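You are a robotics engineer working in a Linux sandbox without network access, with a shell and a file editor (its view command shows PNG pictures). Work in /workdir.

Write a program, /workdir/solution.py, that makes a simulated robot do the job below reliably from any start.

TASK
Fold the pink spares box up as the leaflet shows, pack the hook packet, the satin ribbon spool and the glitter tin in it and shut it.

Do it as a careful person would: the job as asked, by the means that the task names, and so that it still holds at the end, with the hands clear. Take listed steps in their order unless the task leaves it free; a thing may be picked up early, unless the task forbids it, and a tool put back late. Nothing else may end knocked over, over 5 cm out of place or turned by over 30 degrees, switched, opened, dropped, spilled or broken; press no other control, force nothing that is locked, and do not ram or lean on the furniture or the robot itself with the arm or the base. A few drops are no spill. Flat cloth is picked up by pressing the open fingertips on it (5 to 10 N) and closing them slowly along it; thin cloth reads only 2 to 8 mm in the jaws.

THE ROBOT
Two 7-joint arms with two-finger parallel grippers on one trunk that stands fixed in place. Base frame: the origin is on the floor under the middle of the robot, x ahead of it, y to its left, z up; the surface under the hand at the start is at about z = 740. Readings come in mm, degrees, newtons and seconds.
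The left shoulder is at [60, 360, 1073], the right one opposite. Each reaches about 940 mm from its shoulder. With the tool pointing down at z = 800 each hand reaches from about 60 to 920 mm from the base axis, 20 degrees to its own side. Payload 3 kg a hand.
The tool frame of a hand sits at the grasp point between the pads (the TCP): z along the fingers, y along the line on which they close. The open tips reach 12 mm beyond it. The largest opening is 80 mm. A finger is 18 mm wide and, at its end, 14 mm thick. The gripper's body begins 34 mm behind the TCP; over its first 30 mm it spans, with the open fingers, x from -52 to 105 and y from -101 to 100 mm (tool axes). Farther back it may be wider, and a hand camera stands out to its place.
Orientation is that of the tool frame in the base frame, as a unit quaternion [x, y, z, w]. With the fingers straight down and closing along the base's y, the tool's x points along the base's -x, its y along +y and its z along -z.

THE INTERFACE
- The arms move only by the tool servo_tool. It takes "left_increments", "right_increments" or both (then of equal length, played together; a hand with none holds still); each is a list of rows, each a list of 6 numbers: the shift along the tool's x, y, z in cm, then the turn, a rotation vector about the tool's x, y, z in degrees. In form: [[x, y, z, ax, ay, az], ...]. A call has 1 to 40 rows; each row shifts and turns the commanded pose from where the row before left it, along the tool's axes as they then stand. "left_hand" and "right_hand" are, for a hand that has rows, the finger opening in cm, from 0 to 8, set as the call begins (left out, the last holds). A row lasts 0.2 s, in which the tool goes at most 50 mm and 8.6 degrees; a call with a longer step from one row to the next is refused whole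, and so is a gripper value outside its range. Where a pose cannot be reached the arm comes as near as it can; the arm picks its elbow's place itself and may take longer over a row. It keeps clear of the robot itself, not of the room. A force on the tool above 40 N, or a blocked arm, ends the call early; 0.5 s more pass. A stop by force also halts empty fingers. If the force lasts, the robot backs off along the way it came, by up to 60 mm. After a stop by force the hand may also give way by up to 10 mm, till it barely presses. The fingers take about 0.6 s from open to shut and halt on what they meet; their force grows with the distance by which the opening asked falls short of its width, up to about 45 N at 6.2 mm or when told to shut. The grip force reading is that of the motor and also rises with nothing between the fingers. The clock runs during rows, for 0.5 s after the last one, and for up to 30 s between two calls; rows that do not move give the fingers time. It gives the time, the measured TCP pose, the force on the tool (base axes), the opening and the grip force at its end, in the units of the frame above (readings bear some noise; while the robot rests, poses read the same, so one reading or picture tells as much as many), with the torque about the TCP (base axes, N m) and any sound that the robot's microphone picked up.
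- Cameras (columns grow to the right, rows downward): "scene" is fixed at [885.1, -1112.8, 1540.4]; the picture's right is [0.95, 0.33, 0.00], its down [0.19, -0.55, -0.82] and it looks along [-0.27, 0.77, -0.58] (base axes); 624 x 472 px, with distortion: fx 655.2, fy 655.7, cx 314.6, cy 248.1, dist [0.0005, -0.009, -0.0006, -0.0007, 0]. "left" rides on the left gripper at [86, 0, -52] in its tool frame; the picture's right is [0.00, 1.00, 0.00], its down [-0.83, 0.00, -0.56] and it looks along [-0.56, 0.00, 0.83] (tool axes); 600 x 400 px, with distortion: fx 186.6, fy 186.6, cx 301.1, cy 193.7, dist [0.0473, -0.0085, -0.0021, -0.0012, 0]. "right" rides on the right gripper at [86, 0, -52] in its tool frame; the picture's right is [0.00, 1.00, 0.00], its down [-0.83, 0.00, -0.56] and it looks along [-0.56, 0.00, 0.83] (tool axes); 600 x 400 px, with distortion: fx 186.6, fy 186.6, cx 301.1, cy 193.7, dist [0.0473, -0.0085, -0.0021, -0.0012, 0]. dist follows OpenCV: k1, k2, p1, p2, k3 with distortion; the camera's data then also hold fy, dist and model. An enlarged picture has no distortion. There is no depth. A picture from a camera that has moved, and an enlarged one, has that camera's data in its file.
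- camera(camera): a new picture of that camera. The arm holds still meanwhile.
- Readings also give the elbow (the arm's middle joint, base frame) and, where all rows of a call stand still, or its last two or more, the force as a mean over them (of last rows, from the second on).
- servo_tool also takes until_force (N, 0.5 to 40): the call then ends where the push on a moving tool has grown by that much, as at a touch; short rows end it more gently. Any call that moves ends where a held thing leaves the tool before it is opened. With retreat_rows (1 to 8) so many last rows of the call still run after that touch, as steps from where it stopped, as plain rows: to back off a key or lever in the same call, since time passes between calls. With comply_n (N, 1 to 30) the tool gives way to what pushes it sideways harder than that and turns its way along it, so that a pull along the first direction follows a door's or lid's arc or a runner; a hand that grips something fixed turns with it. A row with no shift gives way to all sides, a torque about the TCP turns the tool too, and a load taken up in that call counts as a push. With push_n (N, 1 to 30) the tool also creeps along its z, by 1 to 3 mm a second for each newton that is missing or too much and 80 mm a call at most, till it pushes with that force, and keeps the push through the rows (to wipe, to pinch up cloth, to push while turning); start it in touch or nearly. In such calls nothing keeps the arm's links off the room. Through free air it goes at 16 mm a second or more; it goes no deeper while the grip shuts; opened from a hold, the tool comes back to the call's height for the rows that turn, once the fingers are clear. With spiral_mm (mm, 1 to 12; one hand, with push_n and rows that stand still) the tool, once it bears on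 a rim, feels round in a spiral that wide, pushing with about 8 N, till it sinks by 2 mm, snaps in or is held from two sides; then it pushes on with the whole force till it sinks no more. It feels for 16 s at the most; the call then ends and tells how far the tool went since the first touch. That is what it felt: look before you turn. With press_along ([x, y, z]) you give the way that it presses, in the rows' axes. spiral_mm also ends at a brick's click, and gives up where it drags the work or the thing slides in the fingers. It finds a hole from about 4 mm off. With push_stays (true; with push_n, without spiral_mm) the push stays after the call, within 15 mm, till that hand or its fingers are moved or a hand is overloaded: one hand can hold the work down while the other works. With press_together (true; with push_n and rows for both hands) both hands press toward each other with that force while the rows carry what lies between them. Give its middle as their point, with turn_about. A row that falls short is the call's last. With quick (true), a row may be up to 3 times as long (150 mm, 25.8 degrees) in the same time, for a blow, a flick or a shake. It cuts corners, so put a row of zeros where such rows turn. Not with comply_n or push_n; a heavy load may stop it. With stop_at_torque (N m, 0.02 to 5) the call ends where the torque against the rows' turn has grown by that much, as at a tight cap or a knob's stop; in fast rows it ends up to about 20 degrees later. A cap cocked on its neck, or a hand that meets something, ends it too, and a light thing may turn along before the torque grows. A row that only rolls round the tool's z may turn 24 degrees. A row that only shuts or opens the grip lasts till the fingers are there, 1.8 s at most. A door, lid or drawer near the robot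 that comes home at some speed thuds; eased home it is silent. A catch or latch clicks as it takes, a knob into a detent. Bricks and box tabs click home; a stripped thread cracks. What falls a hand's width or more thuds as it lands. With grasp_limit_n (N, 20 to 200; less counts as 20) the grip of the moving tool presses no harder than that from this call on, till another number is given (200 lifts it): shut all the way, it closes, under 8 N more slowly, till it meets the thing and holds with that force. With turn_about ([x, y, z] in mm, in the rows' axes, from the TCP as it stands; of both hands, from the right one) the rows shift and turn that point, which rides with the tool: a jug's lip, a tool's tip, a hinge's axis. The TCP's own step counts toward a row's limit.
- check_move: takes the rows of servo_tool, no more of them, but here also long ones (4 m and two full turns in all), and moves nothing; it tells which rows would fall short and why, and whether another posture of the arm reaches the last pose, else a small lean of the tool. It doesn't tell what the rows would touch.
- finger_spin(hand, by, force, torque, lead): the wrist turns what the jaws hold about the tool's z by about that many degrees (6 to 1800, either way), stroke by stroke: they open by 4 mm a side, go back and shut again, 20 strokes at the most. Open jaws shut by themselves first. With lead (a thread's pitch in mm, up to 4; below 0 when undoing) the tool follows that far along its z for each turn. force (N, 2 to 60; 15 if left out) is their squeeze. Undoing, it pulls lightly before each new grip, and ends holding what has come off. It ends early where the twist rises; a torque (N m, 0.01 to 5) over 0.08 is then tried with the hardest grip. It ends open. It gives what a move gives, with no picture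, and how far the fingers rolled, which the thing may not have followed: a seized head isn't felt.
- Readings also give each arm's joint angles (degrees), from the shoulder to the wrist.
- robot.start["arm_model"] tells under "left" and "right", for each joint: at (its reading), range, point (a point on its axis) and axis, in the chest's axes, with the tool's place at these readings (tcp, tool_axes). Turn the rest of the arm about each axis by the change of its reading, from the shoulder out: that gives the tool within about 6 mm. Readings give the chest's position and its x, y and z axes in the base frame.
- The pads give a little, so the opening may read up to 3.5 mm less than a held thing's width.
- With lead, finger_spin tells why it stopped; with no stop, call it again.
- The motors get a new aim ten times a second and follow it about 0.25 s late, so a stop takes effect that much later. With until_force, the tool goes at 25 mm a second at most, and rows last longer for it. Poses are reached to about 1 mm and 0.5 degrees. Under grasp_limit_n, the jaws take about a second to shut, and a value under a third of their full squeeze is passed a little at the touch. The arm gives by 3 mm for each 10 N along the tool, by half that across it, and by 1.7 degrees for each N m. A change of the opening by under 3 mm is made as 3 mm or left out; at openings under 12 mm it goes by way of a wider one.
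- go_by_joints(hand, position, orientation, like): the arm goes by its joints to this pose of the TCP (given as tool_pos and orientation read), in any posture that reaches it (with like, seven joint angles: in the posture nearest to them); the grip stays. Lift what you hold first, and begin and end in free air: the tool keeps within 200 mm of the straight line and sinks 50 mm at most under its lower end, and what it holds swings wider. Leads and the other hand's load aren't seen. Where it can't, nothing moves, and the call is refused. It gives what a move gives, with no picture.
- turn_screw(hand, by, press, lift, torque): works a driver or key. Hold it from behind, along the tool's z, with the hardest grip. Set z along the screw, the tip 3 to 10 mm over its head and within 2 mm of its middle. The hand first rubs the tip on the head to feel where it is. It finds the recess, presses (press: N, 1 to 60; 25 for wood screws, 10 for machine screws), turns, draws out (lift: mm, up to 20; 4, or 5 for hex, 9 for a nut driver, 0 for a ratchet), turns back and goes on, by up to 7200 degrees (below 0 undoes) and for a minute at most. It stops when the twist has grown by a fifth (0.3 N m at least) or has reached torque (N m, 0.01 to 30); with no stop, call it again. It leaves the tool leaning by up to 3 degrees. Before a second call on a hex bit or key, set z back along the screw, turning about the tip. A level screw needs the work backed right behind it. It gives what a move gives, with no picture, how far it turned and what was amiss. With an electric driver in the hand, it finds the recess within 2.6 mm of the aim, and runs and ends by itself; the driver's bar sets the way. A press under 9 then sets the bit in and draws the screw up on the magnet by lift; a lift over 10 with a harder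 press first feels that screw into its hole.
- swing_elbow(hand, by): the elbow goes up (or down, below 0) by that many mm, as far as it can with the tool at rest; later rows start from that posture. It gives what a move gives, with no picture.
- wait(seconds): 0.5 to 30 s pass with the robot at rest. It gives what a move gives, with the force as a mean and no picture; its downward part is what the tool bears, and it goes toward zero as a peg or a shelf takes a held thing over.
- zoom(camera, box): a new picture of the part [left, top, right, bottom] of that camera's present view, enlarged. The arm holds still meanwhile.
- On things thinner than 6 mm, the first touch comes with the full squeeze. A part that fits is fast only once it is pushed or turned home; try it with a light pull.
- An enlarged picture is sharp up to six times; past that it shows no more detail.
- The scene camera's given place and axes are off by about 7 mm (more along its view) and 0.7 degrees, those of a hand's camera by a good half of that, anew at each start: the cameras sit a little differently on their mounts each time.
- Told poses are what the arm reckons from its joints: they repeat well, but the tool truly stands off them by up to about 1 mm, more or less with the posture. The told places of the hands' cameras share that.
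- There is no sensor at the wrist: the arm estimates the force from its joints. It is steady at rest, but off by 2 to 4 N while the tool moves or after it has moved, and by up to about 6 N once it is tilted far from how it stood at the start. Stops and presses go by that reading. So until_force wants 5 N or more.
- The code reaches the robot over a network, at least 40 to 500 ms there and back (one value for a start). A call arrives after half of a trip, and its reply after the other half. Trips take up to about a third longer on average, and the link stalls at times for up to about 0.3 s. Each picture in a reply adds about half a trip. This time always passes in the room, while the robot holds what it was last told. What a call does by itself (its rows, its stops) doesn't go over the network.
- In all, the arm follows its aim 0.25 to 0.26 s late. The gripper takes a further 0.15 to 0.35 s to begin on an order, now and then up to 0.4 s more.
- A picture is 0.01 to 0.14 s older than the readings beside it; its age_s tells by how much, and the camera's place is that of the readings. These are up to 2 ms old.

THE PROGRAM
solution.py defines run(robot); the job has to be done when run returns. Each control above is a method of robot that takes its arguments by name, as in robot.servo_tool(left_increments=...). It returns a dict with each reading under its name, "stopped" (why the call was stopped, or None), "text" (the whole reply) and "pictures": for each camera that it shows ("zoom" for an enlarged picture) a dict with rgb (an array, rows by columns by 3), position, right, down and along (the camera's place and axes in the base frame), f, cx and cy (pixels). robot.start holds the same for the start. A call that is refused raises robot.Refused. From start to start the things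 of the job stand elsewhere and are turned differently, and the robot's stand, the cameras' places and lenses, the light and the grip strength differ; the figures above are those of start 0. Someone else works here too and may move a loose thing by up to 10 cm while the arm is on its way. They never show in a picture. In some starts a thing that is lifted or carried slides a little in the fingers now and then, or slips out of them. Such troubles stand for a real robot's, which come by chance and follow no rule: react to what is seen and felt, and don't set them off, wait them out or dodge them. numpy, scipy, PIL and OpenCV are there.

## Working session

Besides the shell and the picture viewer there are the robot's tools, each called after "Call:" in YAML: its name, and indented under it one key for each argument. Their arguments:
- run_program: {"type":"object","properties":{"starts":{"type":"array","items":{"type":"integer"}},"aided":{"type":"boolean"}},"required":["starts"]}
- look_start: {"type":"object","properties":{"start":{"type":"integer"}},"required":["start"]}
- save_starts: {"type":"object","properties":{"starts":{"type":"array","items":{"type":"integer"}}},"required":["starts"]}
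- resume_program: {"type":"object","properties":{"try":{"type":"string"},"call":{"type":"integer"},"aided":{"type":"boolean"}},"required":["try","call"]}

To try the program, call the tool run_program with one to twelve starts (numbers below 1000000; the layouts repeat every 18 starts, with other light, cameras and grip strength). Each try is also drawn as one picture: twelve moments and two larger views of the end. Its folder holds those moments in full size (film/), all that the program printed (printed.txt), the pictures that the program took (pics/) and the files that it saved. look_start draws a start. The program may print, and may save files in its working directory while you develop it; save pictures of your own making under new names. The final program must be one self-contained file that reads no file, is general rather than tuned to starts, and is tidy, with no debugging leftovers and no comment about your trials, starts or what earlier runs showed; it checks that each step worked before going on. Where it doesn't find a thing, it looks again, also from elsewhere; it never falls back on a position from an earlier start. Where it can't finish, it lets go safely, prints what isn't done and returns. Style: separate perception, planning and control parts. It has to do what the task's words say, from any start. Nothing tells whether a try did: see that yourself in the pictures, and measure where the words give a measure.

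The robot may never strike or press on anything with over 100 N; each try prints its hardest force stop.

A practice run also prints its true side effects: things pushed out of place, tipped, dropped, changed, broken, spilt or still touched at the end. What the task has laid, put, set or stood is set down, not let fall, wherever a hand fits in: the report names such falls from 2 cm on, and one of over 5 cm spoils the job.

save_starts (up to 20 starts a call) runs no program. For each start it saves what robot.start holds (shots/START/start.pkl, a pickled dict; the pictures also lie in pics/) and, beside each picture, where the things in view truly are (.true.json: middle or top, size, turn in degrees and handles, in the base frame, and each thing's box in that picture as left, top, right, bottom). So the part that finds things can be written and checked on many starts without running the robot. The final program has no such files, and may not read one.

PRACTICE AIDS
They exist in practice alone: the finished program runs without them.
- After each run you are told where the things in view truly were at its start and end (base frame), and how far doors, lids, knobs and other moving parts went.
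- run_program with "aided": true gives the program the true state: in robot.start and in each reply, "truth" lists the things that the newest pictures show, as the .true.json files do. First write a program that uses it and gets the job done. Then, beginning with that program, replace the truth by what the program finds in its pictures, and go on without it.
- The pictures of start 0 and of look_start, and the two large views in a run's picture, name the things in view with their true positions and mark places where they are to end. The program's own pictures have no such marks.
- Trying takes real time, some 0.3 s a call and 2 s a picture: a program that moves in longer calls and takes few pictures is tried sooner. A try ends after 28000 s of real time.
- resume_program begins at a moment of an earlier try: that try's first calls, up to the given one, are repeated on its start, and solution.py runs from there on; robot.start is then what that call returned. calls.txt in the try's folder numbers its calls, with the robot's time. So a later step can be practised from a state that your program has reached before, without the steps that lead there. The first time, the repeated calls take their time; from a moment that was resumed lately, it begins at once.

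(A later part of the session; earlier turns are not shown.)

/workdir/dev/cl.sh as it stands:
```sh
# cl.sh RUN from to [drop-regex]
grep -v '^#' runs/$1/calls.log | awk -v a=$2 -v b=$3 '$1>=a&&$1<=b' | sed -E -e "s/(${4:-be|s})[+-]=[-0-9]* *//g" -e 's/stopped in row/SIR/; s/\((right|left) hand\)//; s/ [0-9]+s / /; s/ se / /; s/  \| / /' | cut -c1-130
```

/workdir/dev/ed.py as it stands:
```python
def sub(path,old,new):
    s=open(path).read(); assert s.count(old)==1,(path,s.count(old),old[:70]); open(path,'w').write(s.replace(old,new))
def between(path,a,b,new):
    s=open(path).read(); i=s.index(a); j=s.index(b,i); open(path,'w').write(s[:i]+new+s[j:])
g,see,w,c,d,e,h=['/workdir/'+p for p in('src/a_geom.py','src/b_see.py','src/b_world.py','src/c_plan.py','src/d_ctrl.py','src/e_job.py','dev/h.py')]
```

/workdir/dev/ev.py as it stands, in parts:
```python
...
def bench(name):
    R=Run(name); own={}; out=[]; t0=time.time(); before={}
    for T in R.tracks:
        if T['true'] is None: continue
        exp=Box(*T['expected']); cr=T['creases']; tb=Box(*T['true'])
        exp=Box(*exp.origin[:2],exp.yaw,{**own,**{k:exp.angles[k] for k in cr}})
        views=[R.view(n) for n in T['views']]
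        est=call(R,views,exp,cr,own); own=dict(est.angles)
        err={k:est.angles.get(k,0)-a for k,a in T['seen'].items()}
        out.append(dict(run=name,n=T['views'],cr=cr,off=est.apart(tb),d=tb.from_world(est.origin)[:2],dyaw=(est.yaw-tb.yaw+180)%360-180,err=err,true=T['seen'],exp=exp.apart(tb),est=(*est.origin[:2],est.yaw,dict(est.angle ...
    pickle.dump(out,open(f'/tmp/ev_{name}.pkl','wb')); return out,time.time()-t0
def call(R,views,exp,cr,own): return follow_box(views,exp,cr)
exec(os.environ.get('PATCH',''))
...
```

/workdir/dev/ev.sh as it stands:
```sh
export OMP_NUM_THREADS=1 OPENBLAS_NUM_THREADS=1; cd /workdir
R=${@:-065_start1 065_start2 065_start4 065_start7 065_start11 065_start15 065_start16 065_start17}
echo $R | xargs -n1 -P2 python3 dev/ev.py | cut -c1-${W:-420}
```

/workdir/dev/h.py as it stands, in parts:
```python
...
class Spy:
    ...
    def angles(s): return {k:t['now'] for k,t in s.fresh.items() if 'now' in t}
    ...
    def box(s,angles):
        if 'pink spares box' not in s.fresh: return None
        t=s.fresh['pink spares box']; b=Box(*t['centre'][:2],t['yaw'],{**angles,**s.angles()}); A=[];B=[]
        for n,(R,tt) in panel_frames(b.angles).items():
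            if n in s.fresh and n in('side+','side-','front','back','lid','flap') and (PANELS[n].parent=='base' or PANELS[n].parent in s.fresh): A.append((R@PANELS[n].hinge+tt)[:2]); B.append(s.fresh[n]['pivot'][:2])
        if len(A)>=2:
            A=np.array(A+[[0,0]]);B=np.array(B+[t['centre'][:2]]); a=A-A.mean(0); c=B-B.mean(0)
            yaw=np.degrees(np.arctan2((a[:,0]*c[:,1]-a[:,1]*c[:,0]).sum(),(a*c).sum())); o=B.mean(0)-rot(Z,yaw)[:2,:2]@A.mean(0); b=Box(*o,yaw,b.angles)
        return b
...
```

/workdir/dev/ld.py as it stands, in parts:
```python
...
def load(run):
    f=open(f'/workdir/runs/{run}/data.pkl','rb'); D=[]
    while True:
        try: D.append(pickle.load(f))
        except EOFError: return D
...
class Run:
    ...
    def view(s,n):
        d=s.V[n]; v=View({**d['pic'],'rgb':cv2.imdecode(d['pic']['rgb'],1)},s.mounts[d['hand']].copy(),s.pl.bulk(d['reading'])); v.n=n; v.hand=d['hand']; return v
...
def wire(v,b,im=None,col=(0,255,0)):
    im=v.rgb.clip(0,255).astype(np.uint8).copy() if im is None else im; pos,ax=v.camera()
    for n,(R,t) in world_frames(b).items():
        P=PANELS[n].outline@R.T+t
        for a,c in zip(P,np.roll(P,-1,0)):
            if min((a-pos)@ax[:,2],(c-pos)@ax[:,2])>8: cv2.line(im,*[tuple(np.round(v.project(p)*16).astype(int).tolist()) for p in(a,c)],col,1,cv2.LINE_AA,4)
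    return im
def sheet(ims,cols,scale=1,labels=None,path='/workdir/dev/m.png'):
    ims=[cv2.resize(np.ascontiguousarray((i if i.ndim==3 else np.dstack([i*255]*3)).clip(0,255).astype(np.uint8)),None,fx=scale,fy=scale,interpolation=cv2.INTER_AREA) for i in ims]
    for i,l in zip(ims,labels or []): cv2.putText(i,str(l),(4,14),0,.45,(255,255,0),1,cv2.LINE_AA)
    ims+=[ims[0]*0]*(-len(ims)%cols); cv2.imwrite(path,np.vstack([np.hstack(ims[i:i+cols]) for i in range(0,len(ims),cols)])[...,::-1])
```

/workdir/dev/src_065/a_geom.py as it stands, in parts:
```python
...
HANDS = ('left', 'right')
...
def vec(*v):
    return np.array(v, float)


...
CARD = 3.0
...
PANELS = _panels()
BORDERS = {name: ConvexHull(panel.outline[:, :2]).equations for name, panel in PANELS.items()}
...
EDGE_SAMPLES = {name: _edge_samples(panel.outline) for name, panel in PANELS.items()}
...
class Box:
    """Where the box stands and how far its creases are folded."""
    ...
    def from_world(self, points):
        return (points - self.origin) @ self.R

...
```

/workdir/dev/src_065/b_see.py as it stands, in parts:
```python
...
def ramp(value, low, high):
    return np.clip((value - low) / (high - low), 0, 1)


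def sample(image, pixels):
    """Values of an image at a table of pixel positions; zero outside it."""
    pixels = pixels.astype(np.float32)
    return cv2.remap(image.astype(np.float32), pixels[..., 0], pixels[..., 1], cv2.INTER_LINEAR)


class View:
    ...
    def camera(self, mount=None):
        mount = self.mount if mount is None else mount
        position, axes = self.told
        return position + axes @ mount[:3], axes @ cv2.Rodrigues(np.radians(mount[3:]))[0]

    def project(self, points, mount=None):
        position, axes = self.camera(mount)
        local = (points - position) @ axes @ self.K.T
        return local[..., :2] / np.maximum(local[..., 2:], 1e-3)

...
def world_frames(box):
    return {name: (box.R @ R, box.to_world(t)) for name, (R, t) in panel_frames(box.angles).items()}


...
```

View /workdir/dev/m.png

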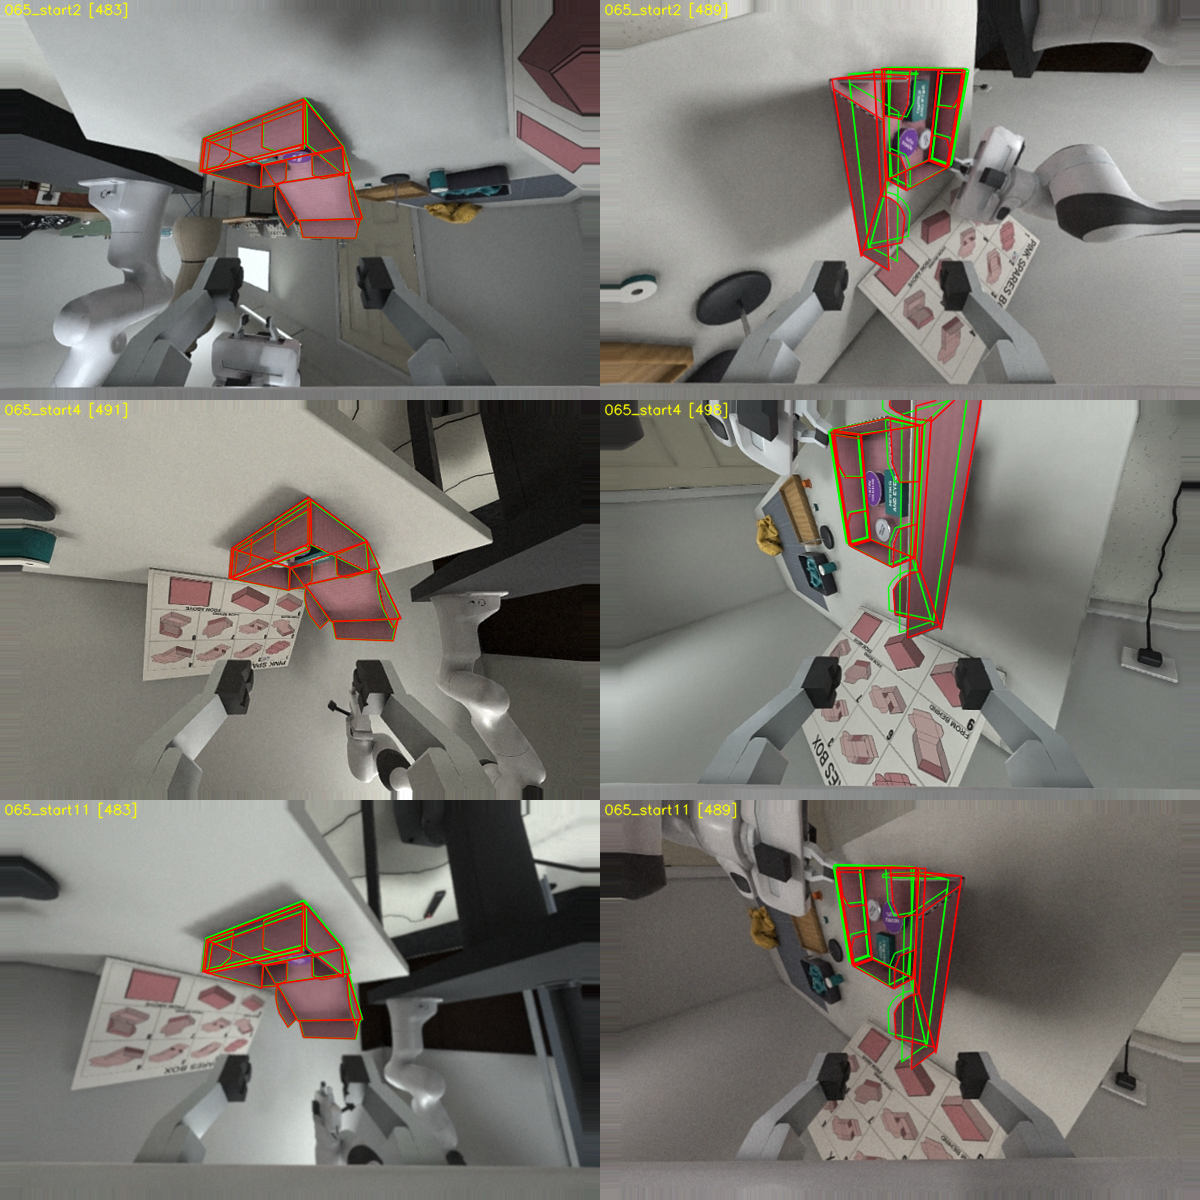

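```bash
cd /workdir; export OMP_NUM_THREADS=1 OPENBLAS_NUM_THREADS=1; cat > dev/v1.py <<'E'
exec(open('/workdir/dev/ld.py').read())
ims=[];L=[]
for name in ('065_start2','065_start11'):
    R=Run(name); k=0
    S=[s for s in R.states][-1]
    for T in R.tracks:
        if T['views'][0]>S['n'] and T['true'] and k<2:
            print(name,T['views'],np.array(T['true'][:3]),np.array(T['est'][:3]),{k:round(a) for k,a in T['seen'].items()},{k:round(a) for k,a in T['true'][3].items() if k not in T['seen']})
            v=R.view(T['views'][0]); k+=1; tb=Box(*T['true']); print('cam',tb.from_world(v.camera()[0]))
            if k==2: ims+=[v.rgb[20:300,150:450],wire(v,tb)[20:300,150:450]]
sheet([cv2.resize(i.clip(0,255).astype(np.uint8),None,fx=2,fy=2,interpolation=cv2.INTER_CUBIC) for i in ims],2,1)
E
python3 dev/v1.py; sh dev/cl.sh 065_start11 476 492 'back|lid|flap|w'
```

```text
065_start2 [483] [ 517.3 -102.9 -153.9] [ 516.3 -104.4 -153.6] {'front ear-': 90, 'top': 87, 'front': 89, 'side-': 89, 'inner': 92, 'front ear+': 90, 'back ear-': 85, 'wing+': 90, 'flap': 54, 'side+': 89} {'lid': 0, 'wing-': 89, 'back': 39, 'back ear+': 85}
cam [-168.7 -218.1  136.7]
065_start2 [489] [ 513.5  -93.6 -154.6] [ 519.7 -103.1 -154.3] {'front ear-': 90, 'flap': 54, 'side-': 89, 'top': 87, 'front': 90, 'inner': 92, 'front ear+': 90, 'back ear-': 85, 'lid': 0, 'wing+': 90, 'wing-': 89} {'side+': 89, 'back': 39, 'back ear+': 85}
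cam [ 85.3 277.5 232.5]
065_start11 [483] [ 627. -135.   37.] [ 627.7 -130.    37.1] {'front ear-': 90, 'top': 79, 'front': 90, 'side-': 89, 'inner': 100, 'front ear+': 90, 'back ear-': 85, 'side+': 89, 'wing-': 90} {'back ear+': 85, 'back': 40, 'wing+': 92, 'flap': 47, 'lid': 0}
cam [-173.6 -219.7  136.4]
065_start11 [489] [ 632.8 -143.7   35.8] [ 628.2 -133.    37.2] {'front ear-': 90, 'flap': 47, 'side-': 89, 'top': 79, 'front': 90, 'inner': 100, 'front ear+': 90, 'back ear-': 85, 'lid': 0, 'wing-': 90, 'wing+': 92} {'side+': 89, 'back ear+': 85, 'back': 40}
cam [-90.3 279.4 233.4]
476 r 4 [-24 -24 29] F [-1 1 2] w40 [627 -135 37] back=40 be+=85 be-=85 front=90 fe+=90 fe-=90 inner=100 s+=89 s-=89 top=79
477 r 2 [-24 -24 29] F [-1 1 2] w50 [627 -135 37] back=40 be+=85 be-=85 front=90 fe+=90 fe-=90 inner=100 s+=89 s-=89 top=79
478 r 4 [-25 -24 139] F [-2 -1 0] w50 [627 -135 37] back=40 be+=85 be-=85 front=90 fe+=90 fe-=90 inner=100 s+=89 s-=89 top=79 
480 r 7 [-121 -133 156] F [-1 -1 0] w50 [627 -135 37] be-=85 front=90 fe+=90 fe-=90 inner=100 s+=89 s-=89 top=79 
481 go r 0 [-122 -133 155] F [-0 -2 -0] w50 [627 -135 37] be-=85 front=90 fe+=90 fe-=90 inner=100 s+=89 s-=89 top=79 
482 r 2 [-122 -141 162] F [-2 -1 0] w50 [627 -135 37] be-=85 front=90 fe+=90 fe-=90 inner=100 s+=89 s-=89 top=79 
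484 r 8 [-83 -73 69] F [-2 -1 0] w0 [627 -135 37] back=40 be+=85 be-=85 front=90 fe+=90 fe-=90 inner=100 s+=89 s-=89 top=79
485 r 4 [-83 -75 64] F [-5 -0 16] w0 [627 -135 37] back=40 be+=85 be-=85 front=90 fe+=90 fe-=90 inner=100 s+=89 s-=89 top=79
486 r 3 [-83 -74 64] F [-1 -4 19] w0 [627 -135 37] back=40 be+=85 be-=85 front=90 fe+=90 fe-=90 inner=100 s+=89 s-=89 top=79
487 go l 0 [116 466 347] F [0 1 0] w60 [627 -135 37] back=40 be+=85 be-=85 front=90 fe+=90 fe-=90 inner=100 s+=89 s-=89 top=79
488 l 13 [-0 232 198] F [-0 1 2] w60 [627 -135 37] be-=85 flap=47 front=90 fe+=90 fe-=90 inner=100 s-=89 top=79 
490 l 9 [60 350 337] F [1 -1 1] w60 [627 -134 37] back=40 be+=85 be-=85 front=90 fe+=90 fe-=90 inner=100 s+=89 s-=89 top=79
491 go l 0 [60 350 336] F [-1 0 1] w60 [627 -134 37] back=40 be+=85 be-=85 front=90 fe+=90 fe-=90 inner=100 s+=89 s-=89 top=79
492 l 5 [107 479 346] F [0 -0 0] w60 [627 -134 37] back=40 be+=85 be-=85 front=90 fe+=90 fe-=90 inner=100 s+=89 s-=89 top=79
```

View /workdir/dev/m.png

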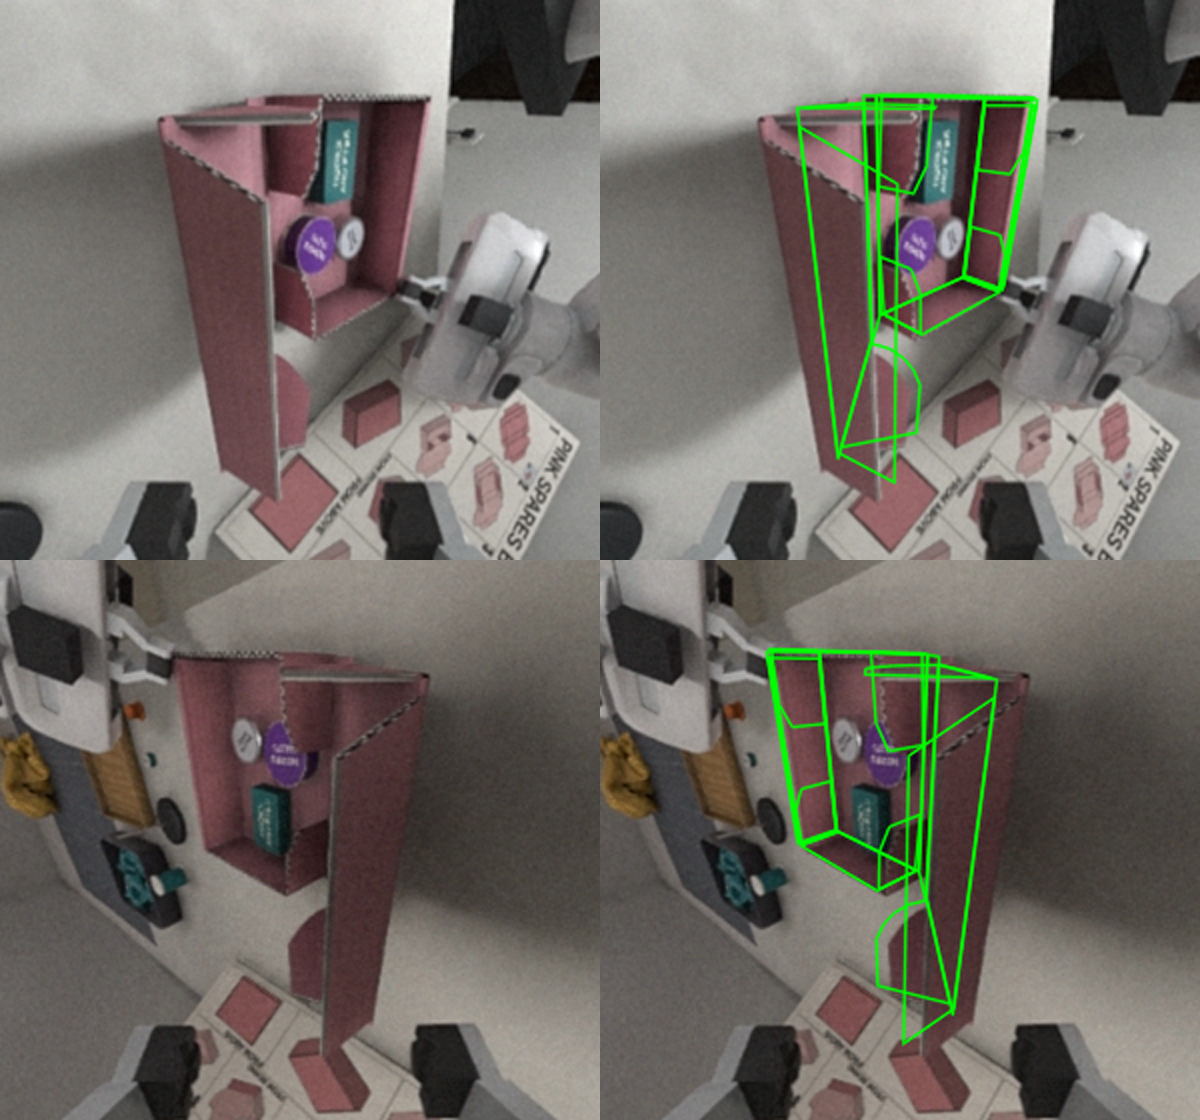

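```bash
cd /workdir/dev; export OMP_NUM_THREADS=1 OPENBLAS_NUM_THREADS=1; cat > /tmp/e.py <<'E'
from ed import *
sub(h,"and (PANELS[n].parent=='base' or PANELS[n].parent in s.fresh):","and all(q in s.fresh for q in {'lid':['back'],'flap':['back','lid']}.get(n,[])):")
sub('/workdir/dev/ev.py',"        exp=Box(*T['expected']); cr=T['creases']; tb=Box(*T['true'])\n","""        exp=Box(*T['expected']); cr=T['creases']; tb=Box(*T['true'])
        def valid(n): t=R.V[n]['true']; return t is not None and ('back' in t[3] or 'flap' not in t[3] or abs(tb.angles.get('back',0))<3)
        good=[n for n in T['views'] if valid(n)]
        if good: t=R.V[good[0]]['true']; tb=Box(*t[:3],tb.angles); last=t
        else: tb=Box(*last[:3],tb.angles)
        if not lastvalid: exp=Box(*lastest.origin[:2],lastest.yaw,exp.angles)
        lastvalid=valid(next(n for n in T['views'] if R.V[n]['true']))
""")
sub('/workdir/dev/ev.py',"before={}","lastvalid=True")
sub('/workdir/dev/ev.py',"own=dict(est.angles)","own=dict(est.angles); lastest=est")
sub('/workdir/dev/ev.py',"tb=T['true'],","tb=(*tb.origin[:2],tb.yaw,tb.angles),")
E
PYTHONPATH=. python3 /tmp/e.py; cd ..; W=700 sh dev/ev.sh
```

```text
065_start1 53 off med 2.7 90% 4.3 max 5.8 fit 0.033/0.121 12s | #94 4mm; #140 fe+-1/85; #163 fe--1/85; #179 4mm; #188 front37/24; #190 5mm; #235 be+1/83; #243 4mm; #249 6mm; #258 be-2/84; #266 5mm; #295 5mm; #312 4mm; #333 5mm; #359 4mm; 
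065_start2 75 off med 2.0 90% 6.9 max 15.9 fit 0.030/0.188 17s | #140 s+93/84; #191 6mm; #369 be+91/84; #431 4mm; #433 5mm; #489 7mm; #500 9mm; #504 6mm; #511 14mm; #515 5mm; #522 15mm; #526 9mm; #528 8mm; #533 16mm; #537 6mm; #539 6mm; #544 16mm; 
065_start4 79 off med 1.9 90% 5.0 max 11.7 fit 0.035/0.155 19s | #136 4mm; #148 7mm; #157 fe-99/85; #195 6mm; #263 be-20/84; #403 5mm; #412 4mm; #498 5mm; #521 9mm; #529 5mm; #536 11mm; #556 11mm; #569 12mm; #582 11mm; 
065_start7 82 off med 2.7 90% 5.2 max 11.5 fit 0.034/0.167 20s | #118 s+96/88; #129 12mm; #162 fe--1/85; #175 4mm; #288 4mm; #311 5mm; #346 4mm; #355 5mm; #365 6mm; #374 5mm; #432 4mm; #476 4mm; #482 w-51/90; #492 4mm; #507 w+117/91; #530 6mm; #569 6mm; #571 10mm; #576 11mm; #605 5mm; #652 11mm; #663 5mm; 
065_start11 83 off med 4.0 90% 8.3 max 25.6 fit 0.048/0.214 19s | #90 s-96/88; #119 5mm; #143 9mm; #152 fe-63/84; #186 4mm; #190 5mm; #212 5mm; #246 5mm; #340 flap50/58; #351 5mm; #357 5mm; #363 w-50/90; #385 7mm w+117/92; #391 4mm; #406 9mm; #414 4mm; #419 26mm; #425 8mm; #439 8mm; #441 6mm; #446 8mm; #455 6mm; #460 5mm; #474 4mm; #479 4mm; #483 6mm; #489 9mm; #496 7mm; #500 6mm; #505 6mm; #511 6mm; #515 6mm; #520 7mm; #524 5mm; #526 6mm; #532 13mm; #539 7mm; #541 6mm; #547 7mm; #551 6mm; #559 5mm; #564 15mm; #568 7mm; #572 5mm; #590 13mm; 
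065_start15 65 off med 1.8 90% 4.0 max 7.6 fit 0.029/0.156 14s | #90 4mm; #116 s+100/88; #142 6mm; #151 fe-95/85; #164 8mm; #254 be-42/84; #371 w-49/71; #378 5mm; #407 4mm; #413 w+51/91; #471 5mm; #476 4mm; 
065_start16 56 off med 1.9 90% 3.5 max 8.0 fit 0.024/0.156 12s | #138 8mm; #147 fe-68/85; #159 4mm; #391 6mm; 
065_start17 75 off med 2.3 90% 3.8 max 10.2 fit 0.031/0.155 15s | #111 fe+-29/-0 be+-29/0; #153 7mm; #162 fe-100/85; #197 front32/24; #245 be+112/83; #560 6mm; #574 8mm; #588 10mm; 
```

```bash
cd /workdir; export OMP_NUM_THREADS=1 OPENBLAS_NUM_THREADS=1; cat > dev/n1.py <<'E'
def _prism(name):
    """The planes that bound a panel, and which of them are pink: its faces and creases, not its cut edges."""
    hinges = [panel for key, panel in PANELS.items() if panel.parent and name in (key, panel.parent)]
    creased = [any(abs(line[:2] @ panel.out[:2]) > 0.999 and abs(line @ (*panel.hinge[:2], 1)) < 0.1 for panel in hinges) for line in BORDERS[name]]
    return np.vstack([np.insert(BORDERS[name], 2, 0, 1), (0, 0, 1, -CARD), (0, 0, -1, 0)]), np.array(creased + [True, True])


PRISMS = {name: _prism(name) for name in PANELS}


def cast(view, box, pixels):
    """What the camera should see at some pixels: the depth of the box, and whether it is pink there."""
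    eye, rays = view.camera()[0], view.rays(pixels).reshape(-1, 3).T.astype(np.float32)
    depth, pink = np.full(rays.shape[1], np.inf, np.float32), np.zeros(rays.shape[1], bool)
    for name, (R, t) in world_frames(box).items():
        planes, painted = PRISMS[name]
        outside = planes @ (*((eye - t) @ R), 1)
        nearness = (planes[:, :3] @ R.T / -outside[:, None]).astype(np.float32) @ rays
        if outside.max() > 0:
            enter = nearness[outside > 0].min(0)
            hit = np.flatnonzero((enter > nearness[outside < 0].max(0)) & (enter > 1 / depth))
            depth[hit], pink[hit] = 1 / enter[hit], painted[outside > 0][nearness[outside > 0][:, hit].argmin(0)]
    return depth.reshape(pixels.shape[:-1]), pink.reshape(pixels.shape[:-1])


Edges = namedtuple('Edges', 'names points pixels normals shifts match')
WINDOW = np.arange(-4.5, 4.6, 0.5)


def find_edges(view, box, reach, panels=PANELS):
    """Finds where the picture shows the edges of panels, by the change of colour across them."""
    frames = world_frames(box)
    names = np.array([name for name in panels for _ in EDGE_SAMPLES[name][0]])
    points = np.concatenate([EDGE_SAMPLES[name][0] for name in panels])
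    placed = np.concatenate([EDGE_SAMPLES[name][0] @ frames[name][0].T + frames[name][1] for name in panels])
    onward = np.concatenate([np.cross(EDGE_SAMPLES[name][1], Z) @ frames[name][0].T for name in panels])
    pixels, (eye, axes) = view.project(placed), view.camera()
    along, ahead = view.project(placed + onward) - pixels, (placed - eye) @ axes[:, 2]
    shown = (ahead > 20) & (sample(view.clear, pixels[None])[0] > 0.99) & (cast(view, box, pixels)[0] > ahead - 7) & (np.linalg.norm(along, axis=1) > 0.15)
    names, points, pixels, along = names[shown], points[shown], pixels[shown], along[shown]
    normals = along[:, ::-1] * (1, -1) / np.linalg.norm(along, axis=1, keepdims=True)
    if not shown.any():
        return Edges(names, points, pixels, normals, np.zeros(0), np.zeros(0))

    def across(offsets):
        return pixels[:, None] + offsets[:, None] * normals[:, None]

    expected = ndimage.gaussian_filter1d(cast(view, box, across(WINDOW))[1].astype(float), 2, mode='nearest')
    step = np.abs(expected[:, 0] - expected[:, -1]) > 0.5
    expected -= expected.mean(1, keepdims=True)
    contrast = np.linalg.norm(expected, axis=1)
    shifts = np.arange(-reach, reach + 0.1, 0.5)
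    line = across(np.arange(shifts[0] + WINDOW[0], shifts[-1] + WINDOW[-1] + 0.1, 0.5))
    def slide(image):
        return np.lib.stride_tricks.sliding_window_view(np.mean([sample(image, line + k * normals[:, None, ::-1] * (1, -1)) for k in (-1.5, 0, 1.5)], 0), len(WINDOW), 1)
    red, tint, clear = slide(view.red), slide(view.tint), slide(view.clear).min(2) > 0.99
    seen = np.where(step[:, None, None], red / (red.max(2, keepdims=True) + 1e-3) * tint.max(2, keepdims=True), tint)
    seen = seen - seen.mean(2, keepdims=True)
    match = (seen * expected[:, None]).sum(2) / np.maximum(contrast, 1e-3)[:, None] / np.hypot(np.linalg.norm(seen, axis=2), NOISE) * clear
    best = np.argmax(match - 0.15 * (shifts / reach) ** 2, 1).clip(1, len(shifts) - 2)
    before, peak, after = (match[np.arange(len(best)), best + k] for k in (-1, 0, 1))
    shift = shifts[best] + 0.25 * np.clip((after - before) / np.maximum(2 * peak - before - after, 1e-3), -2, 2)
    usable = (contrast > 0.5) & clear[:, len(shifts) // 2]
    return Edges(*(part[usable] for part in (names, points, pixels + shift[:, None] * normals, normals, shift, peak)))
NOISE=0.25
def prep(v):
    hue=ramp(v.blue + 0.75 * v.warm, -0.06, -0.01) * ramp(v.warm - 2 * v.blue, -0.2, -0.08)
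    v.tint=v.warm.clip(0)*hue/0.35
    v.red=v.tint*np.exp(v.light)
    return v
E
cat > dev/v2.py <<'E'
exec(open('/workdir/dev/ld.py').read()); exec(open('/workdir/dev/n1.py').read())
ims=[];L=[]
for name,ns in (('065_start11',(152,363,419,489)),('065_start7',(162,571))):
    R=Run(name); O={o['n'][-1]:o for o in pickle.load(open(f'/tmp/ev_{name}.pkl','rb'))}
    for n in ns:
        tb=Box(*O[n]['tb']); v=prep(R.view(n)); t=time.time(); E=find_edges(v,tb,4); print(n,len(E.names),round(time.time()-t,3),np.mean(E.match>0.6).round(2),np.median(np.abs(E.shifts[E.match>.6])).round(2),np.median(v.warm[v.pink>.9]).round(2))
        im=cv2.resize(np.clip(v.tint[...,None]*(200,200,200),0,255).astype(np.uint8),None,fx=2,fy=2)
        for p,s,m,nn in zip(E.pixels,E.shifts,E.match,E.normals):
            a=np.round((p-s*nn)*2+.5).astype(int); b=np.round(p*2+.5).astype(int); cv2.line(im,tuple(a.tolist()),tuple(b.tolist()),(0,255,0) if m>.6 else (255,0,0),2)
        c=np.clip(np.median(E.pixels,0)*2,(300,250),(900,550)).astype(int); ims.append(im[c[1]-250:c[1]+250,c[0]-300:c[0]+300]); L.append(n)
sheet(ims,2,1,L)
E
python3 dev/v2.py
```

```text
152 348 0.037 0.95 2.36 0.29
363 431 0.039 0.99 2.0 0.32
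419 130 0.021 1.0 3.0 0.32
489 460 0.027 0.95 0.64 0.32
162 312 0.031 0.96 2.0 0.3
571 174 0.026 0.95 1.76 0.33
```

View /workdir/dev/m.png

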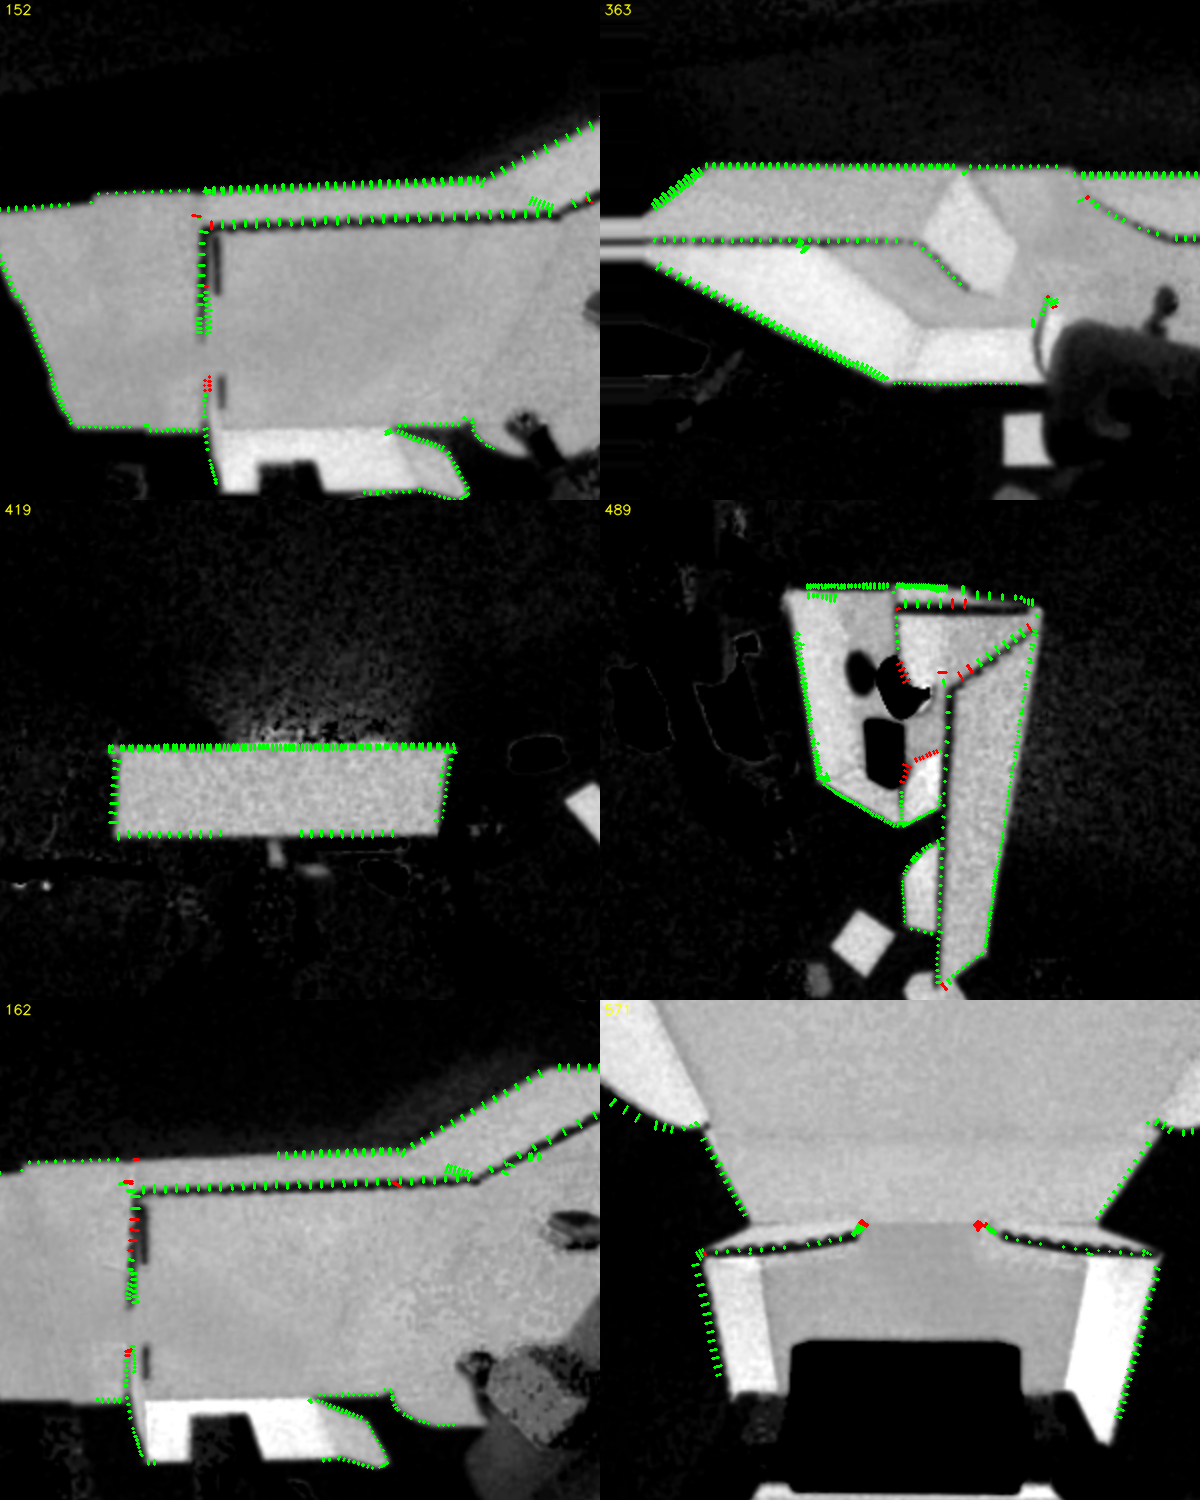

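```bash
cd /workdir; export OMP_NUM_THREADS=1 OPENBLAS_NUM_THREADS=1; python3 - <<'E'
import json,glob,numpy as np
f=sorted(glob.glob('/workdir/shots/0/pics/*left*.true.json')+glob.glob('/workdir/shots/0/*left*.true.json'))[0]
T=json.load(open(f)); T=T['things'] if isinstance(T,dict) else T
b=[t for t in T if t['name']=='pink spares box'][0]; print(b)
a=np.radians(b['yaw']); R=np.array([[np.cos(a),-np.sin(a),0],[np.sin(a),np.cos(a),0],[0,0,1]])
for t in T:
    if 'pivot' in t: print(t['name'][16:],((np.array(t['pivot'])-[*b['centre'][:2],740])@R).round(1),{k:v for k,v in t.items() if k not in('name','pivot','box','axis')})
E
cat > dev/c1.py <<'E'
"""residuals at the true pose after calibrating the mounts by truth"""
exec(open('/workdir/dev/ld.py').read()); exec(open('/workdir/dev/n1.py').read())
from scipy.optimize import least_squares
def place(box,E):
    F=world_frames(box); P=np.empty_like(E.points)
    for n in set(E.names): P[E.names==n]=E.points[E.names==n]@F[n][0].T+F[n][1]
    return P
for name in sys.argv[1:]:
    R=Run(name); O=pickle.load(open(f'/tmp/ev_{name}.pkl','rb'))[:60]; S=[]
    for o in O:
        for n in o['n']:
            v=prep(R.view(n)); tb=Box(*o['tb']); E=find_edges(v,tb,5); E=Edges(*(p[E.match>.7] for p in E)); S.append((v,tb,E,place(tb,E)))
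    for hand in HANDS:
        Q=[s for s in S if s[0].hand==hand]; f=lambda m:np.concatenate([((v.project(P,m)-E.pixels)*E.normals).sum(1) for v,tb,E,P in Q])
        m0=R.mounts[hand]; m=least_squares(f,m0,loss='soft_l1',f_scale=.7).x; print(name,hand,m0.round(2).tolist(),m.round(2).tolist(),np.median(np.abs(f(m0))).round(2),np.median(np.abs(f(m))).round(2))
        R.mounts[hand]=m
    pickle.dump(R.mounts,open(f'/tmp/mounts_{name}.pkl','wb'))
E
echo 065_start1 065_start2 065_start4 065_start7 065_start11 065_start15 065_start16 065_start17 | xargs -n4 -P2 python3 dev/c1.py
```

```text
{'name': 'pink spares box', 'centre': [589.0, -237.0, 741.0], 'size': [173.0, 133.0, 3.0], 'yaw': 27.0, 'tilt': 0, 'foot_top_z': [740.0, 743.0], 'box': [-19, 33, 148, 177]}
left side [-86.3   0.2   1. ] {'centre': [489.0, -288.0, 741.0], 'moves': 'turns', 'now': -0.0, 'shut_open': [90.0, 0.0]}
left front ear [-113.2  -63.5    1. ] {'centre': [530.0, -370.0, 741.0], 'handles': [[550.0, -386.0, 741.0]], 'moves': 'turns', 'now': -0.0, 'shut_open': [90.0, 0.0]}
right lid wing [ 83.2 178.7   1. ] {'centre': [597.0, -29.0, 741.0], 'handles': [[606.0, -11.0, 741.0]], 'moves': 'turns', 'now': 0.0, 'shut_open': [90.0, 0.0]}
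lid flap [  0.9 239.7   1. ] {'centre': [471.0, -4.0, 741.0], 'handles': [[465.0, 9.0, 741.0]], 'moves': 'turns', 'now': 0.0, 'shut_open': [90.0, 0.0]}
left back ear [-112.7   63.     1. ] {'centre': [448.0, -206.0, 741.0], 'handles': [[447.0, -182.0, 741.0]], 'moves': 'turns', 'now': 0.0, 'shut_open': [90.0, 0.0]}
front wall [ -0.5 -67.1   1. ] {'centre': [630.0, -320.0, 741.0], 'moves': 'turns', 'now': -0.0, 'shut_open': [90.0, 0.0]}
wall top [  -0.9 -118.5    1. ] {'centre': [643.0, -346.0, 741.0], 'moves': 'turns', 'now': -0.0, 'shut_open': [90.0, 0.0]}
back wall [ 0.1 66.2  1. ] {'centre': [547.0, -155.0, 741.0], 'moves': 'turns', 'now': -0.0, 'shut_open': [90.0, 0.0]}
lid [  0.4 117.6   1. ] {'centre': [508.0, -77.0, 741.0], 'moves': 'turns', 'now': -0.0, 'shut_open': [90.0, 0.0]}
inner wall [  -1.  -125.2    1. ] {'centre': [656.0, -371.0, 741.0], 'handles': [[664.0, -386.0, 741.0]], 'moves': 'turns', 'now': -0.0, 'shut_open': [90.0, 0.0]}
065_start11 left [1.01, 1.91, 0.76, 0.23, 0.22, 0.34] [-0.69, -0.97, -0.62, -0.04, 0.3, 0.24] 1.46 0.72
065_start11 right [4.95, -0.86, 0.74, 0.02, -0.4, -0.23] [2.64, -2.74, -1.53, -0.11, -0.27, -0.37] 1.91 0.91
065_start15 left [-4.88, 1.08, 6.71, -0.0, 0.07, 0.14] [-4.75, 0.14, 6.53, -0.2, 0.08, 0.19] 0.83 0.76
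065_start15 right [-1.56, 3.04, -4.84, -0.19, -0.02, 0.13] [-1.02, 1.45, -5.88, -0.41, -0.16, 0.2] 1.0 0.69
065_start16 left [1.67, 1.04, -5.78, -0.28, -0.33, 0.16] [3.06, 1.61, -6.25, -0.21, -0.37, 0.05] 0.92 0.63
065_start16 right [5.27, 0.87, -0.54, -0.04, 0.45, 0.18] [6.56, 0.92, -0.95, 0.02, 0.24, 0.16] 0.83 0.73
065_start17 left [-3.47, 0.55, -5.78, -0.14, 0.25, 0.1] [-2.63, -0.16, -6.11, -0.18, 0.22, -0.06] 0.92 0.79
065_start17 right [-0.6, 1.59, -3.65, 0.26, -0.06, 0.12] [-1.67, 0.61, -4.68, 0.28, 0.01, 0.03] 1.23 0.63
065_start1 left [-1.66, 6.11, -4.73, -0.11, -0.16, -0.02] [-0.23, 6.06, -4.11, -0.26, -0.17, 0.04] 1.0 0.7
065_start1 right [1.02, 5.12, -0.9, -0.29, -0.1, 0.16] [0.93, 4.8, -1.4, -0.28, -0.34, 0.2] 1.11 0.8
065_start2 left [1.46, -0.37, 7.17, -0.15, -0.07, 0.12] [0.85, -1.61, 7.09, -0.34, -0.02, 0.12] 0.93 0.79
065_start2 right [5.36, -4.22, 2.99, -0.37, -0.09, -0.19] [4.26, -4.4, 2.77, -0.39, 0.02, -0.17] 0.77 0.72
065_start4 left [1.08, -0.07, 7.71, -0.14, -0.14, -0.38] [1.77, -1.93, 7.55, -0.45, -0.19, -0.53] 0.84 0.58
065_start4 right [-0.03, 0.14, 9.59, 0.35, 0.27, -0.26] [-1.35, -0.21, 9.73, 0.19, 0.35, -0.21] 0.78 0.58
065_start7 left [-7.79, -1.0, 3.91, -0.06, 0.35, -0.17] [-8.12, -1.7, 4.21, -0.32, 0.22, -0.03] 0.9 0.73
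065_start7 right [0.93, 5.96, -2.9, 0.12, -0.06, -0.23] [-0.39, 4.43, -4.32, 0.09, -0.02, -0.24] 1.46 0.85
```

```bash
cd /workdir; export OMP_NUM_THREADS=1 OPENBLAS_NUM_THREADS=1; cat > dev/c2.py <<'E'
"""model corrections: per-edge outward offsets + hinge shifts, with poses and mounts as nuisance"""
exec(open('/workdir/dev/ld.py').read()); exec(open('/workdir/dev/n1.py').read()) if 'cast' not in globals() else 0
if 'prep' not in globals(): prep=lambda v:v
import scipy.sparse as sp, scipy.sparse.linalg as sl
def place(box,E):
    F=world_frames(box); P=np.empty_like(E.points)
    for n in set(E.names): P[E.names==n]=E.points[E.names==n]@F[n][0].T+F[n][1]
    return P,F
idx={}; prior=[]
def col(k,s):
    if k not in idx: idx[k]=len(idx); prior.append(s)
    return idx[k]
def chain(n): return [] if n=='base' else [n]+chain(PANELS[n].parent)
rows=[];cols=[];vals=[];res=[];N=0;cnt={}
for name in sys.argv[1:]:
    R=Run(name); O=pickle.load(open(f'/tmp/ev_{name}.pkl','rb'))[:58]; R.mounts=pickle.load(open(f'/tmp/mounts_{name}.pkl','rb'))
    for o in O:
        for n in o['n']:
            v=prep(R.view(n)); tb=Box(*o['tb']); E=find_edges(v,tb,4); E=Edges(*(p[E.match>.7] for p in E))
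            if len(E.names)<20: continue
            P,F=place(tb,E); p0=v.project(P); r=((p0-E.pixels)*E.normals).sum(1); G=np.column_stack([((v.project(P+.1*e)-p0)*E.normals).sum(1)/.1 for e in np.eye(3)]); I=N+np.arange(len(r)); N+=len(r); res.append(r)
            def add(k,s,val,m=None):
                m=np.ones(len(r),bool) if m is None else m
                rows.append(I[m]); cols.append(np.full(m.sum(),col(k,s))); vals.append(val[m]); cnt[k]=cnt.get(k,0)+m.sum()
            for j in range(6): add((name,v.hand,j),3 if j<3 else .4,((v.project(P,v.mount+.05*np.eye(6)[j])-p0)*E.normals).sum(1)/.05)
            for j in range(3): add((name,n,j),.5,G[:,j])
            add((name,n,3),.2,(G*np.cross(Z,P-tb.origin)).sum(1)*np.pi/180); add('z',2,G[:,2])
            for pn in PANELS:
                m=E.names==pn; Rw,t=F[pn]; sub=np.array([pn in chain(q) for q in E.names]); pp=PANELS[pn]
                if pp.parent and sub.any():
                    Rp=F[pp.parent][0]; add(('hinge',pn.rstrip('+-')),3,G@((Rp-Rw)@pp.out),sub); add(('hz',pn.rstrip('+-')),2,G@((Rp-Rw)@Z),sub)
                    add((name,o['n'][0],pn),.7,(G*np.cross(Rw@np.cross(pp.out,Z),P-(Rw@pp.hinge+t))).sum(1)*np.pi/180,sub)
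                if m.any():
                    d=E.points[:,:2]@BORDERS[pn][:,:2].T+BORDERS[pn][:,2]; e=d.argmax(1)
                    for k in set(e[m]):
                        b=BORDERS[pn][k]; add(('edge',pn.rstrip('+-'),round(abs(b[0]) if pn[-1] not in '+-' else b[0]*(1 if pn[-1]=='+' else -1),2)+0,round(b[1],2)+0,round(-b[2],1)),3,G@(Rw@vec(*b[:2],0)),m&(e==k))
J=sp.csr_matrix((np.concatenate(vals),(np.concatenate(rows),np.concatenate(cols)))); r=np.concatenate(res); x=np.zeros(J.shape[1])
for it in range(4):
    e=r+J@x; w=.1/(1+(e/.8)**2); x=-sl.spsolve((J.T@sp.diags(w)@J+sp.diags(np.array(prior)**-2.)).tocsc(),J.T@(w*r))
print(np.median(np.abs(r)).round(2),np.median(np.abs(r+J@x)).round(2))
for k in sorted((k for k in idx if k=='z' or k[0] in('hinge','hz','edge')),key=lambda k:str(k[1:2])+str(k)): print(*([k] if k=='z' else k),'->',x[idx[k]].round(1),f'({cnt[k]})',end='; ')
E
time python3 dev/c2.py 065_start1 065_start2 065_start4 065_start7 065_start15 065_start16 065_start17
```

```text
0.71 0.28
edge back ear -1.0 0.0 -88.5 -> -1.0 (3136); edge back ear 0.0 -1.0 -63.2 -> -0.3 (1737); edge back ear 0.0 1.0 122.0 -> -0.1 (2722); edge back ear 0.88 0.47 167.4 -> -0.0 (1717); edge back ear 1.0 0.0 135.0 -> 0.3 (3520); hinge back ear -> -0.2 (12832); hz back ear -> -0.1 (12832); edge back 0.0 -1.0 -66.5 -> 0.6 (274); edge back 0.0 1.0 118.0 -> -0.1 (265); edge back 1.0 0.0 86.0 -> 0.5 (5821); hinge back -> 0.0 (38753); hz back -> -0.3 (38753); edge base 0.0 -1.0 66.5 -> -0.4 (754); edge base 0.0 1.0 66.5 -> -0.6 (289); edge base 1.0 0.0 86.5 -> -0.8 (3771); edge flap 0.0 -1.0 -241.0 -> -0.3 (196); edge flap 0.0 1.0 283.0 -> 0.9 (7974); edge flap 0.96 0.26 137.9 -> 0.4 (4207); hinge flap -> 0.1 (12377); hz flap -> -0.0 (12377); edge front ear -1.0 0.0 -88.5 -> -1.4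 (721); edge front ear 0.0 -1.0 122.0 -> 1.3 (1707); edge front ear 0.0 1.0 -63.2 -> 0.1 (1132); edge front ear 0.88 -0.47 167.4 -> 0.6 (1121); edge front ear 1.0 0.0 135.0 -> 0.3 (2312); hinge front ear -> -0.3 (6993); hz front ear -> -0.1 (6993); edge front 0.0 -1.0 118.0 -> 0.0 (3748); edge front 0.0 1.0 -66.5 -> -0.8 (747); edge front 1.0 0.0 86.0 -> 1.8 (2475); hinge front -> 0.1 (21825); hz front -> -0.3 (21825); edge inner 0.0 -1.0 172.0 -> 2.0 (5112); edge inner 0.0 1.0 -125.0 -> -0.8 (1783); edge inner 1.0 -0.02 84.6 -> 0.8 (2693); hinge inner -> 0.2 (9588); hz inner -> -0.5 (9588); edge lid 0.0 -1.0 -118.0 -> -0.8 (124); edge lid 0.0 1.0 241.0 -> 0.5 (631); edge lid 1.0 0.0 82.0 -> 0.1 (2243); hinge lid -> -2.3 (32393); hz lid -> 0.3 (32393); edge side -1.0 0.0 -86.5 -> -0.3 (3419); edge side 0.0 -1.0 63.2 -> -0.5 (1289); edge side 0.0 1.0 63.2 -> -0.6 (2015); edge side 1.0 0.0 137.0 -> 0.2 (12954); hinge side -> -0.4 (39502); hz side -> 0.3 (39502); edge top 0.0 -1.0 125.0 -> -0.4 (1783); edge top 0.0 1.0 -118.0 -> -0.1 (3484); hinge top -> 0.1 (14855); hz top -> -0.1 (14855); edge wing -1.0 0.0 -82.0 -> -0.3 (911); edge wing 0.35 -0.94 -86.4 -> -0.4 (1672); edge wing 0.35 0.94 247.0 -> 1.2 (4601); edge wing 0.68 -0.74 -28.9 -> -1.6 (1722); edge wing 0.86 -0.51 22.3 -> -1.9 (1645); edge wing 0.95 -0.31 65.5 -> -0.6 (1616); edge wing 1.0 0.0 124.5 -> 0.5 (4851); hinge wing -> 0.0 (17018); hz wing -> 0.1 (17018); z -> -0.4 (104894); 
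real	0m33.413s
user	0m31.041s
sys	0m2.083s
```

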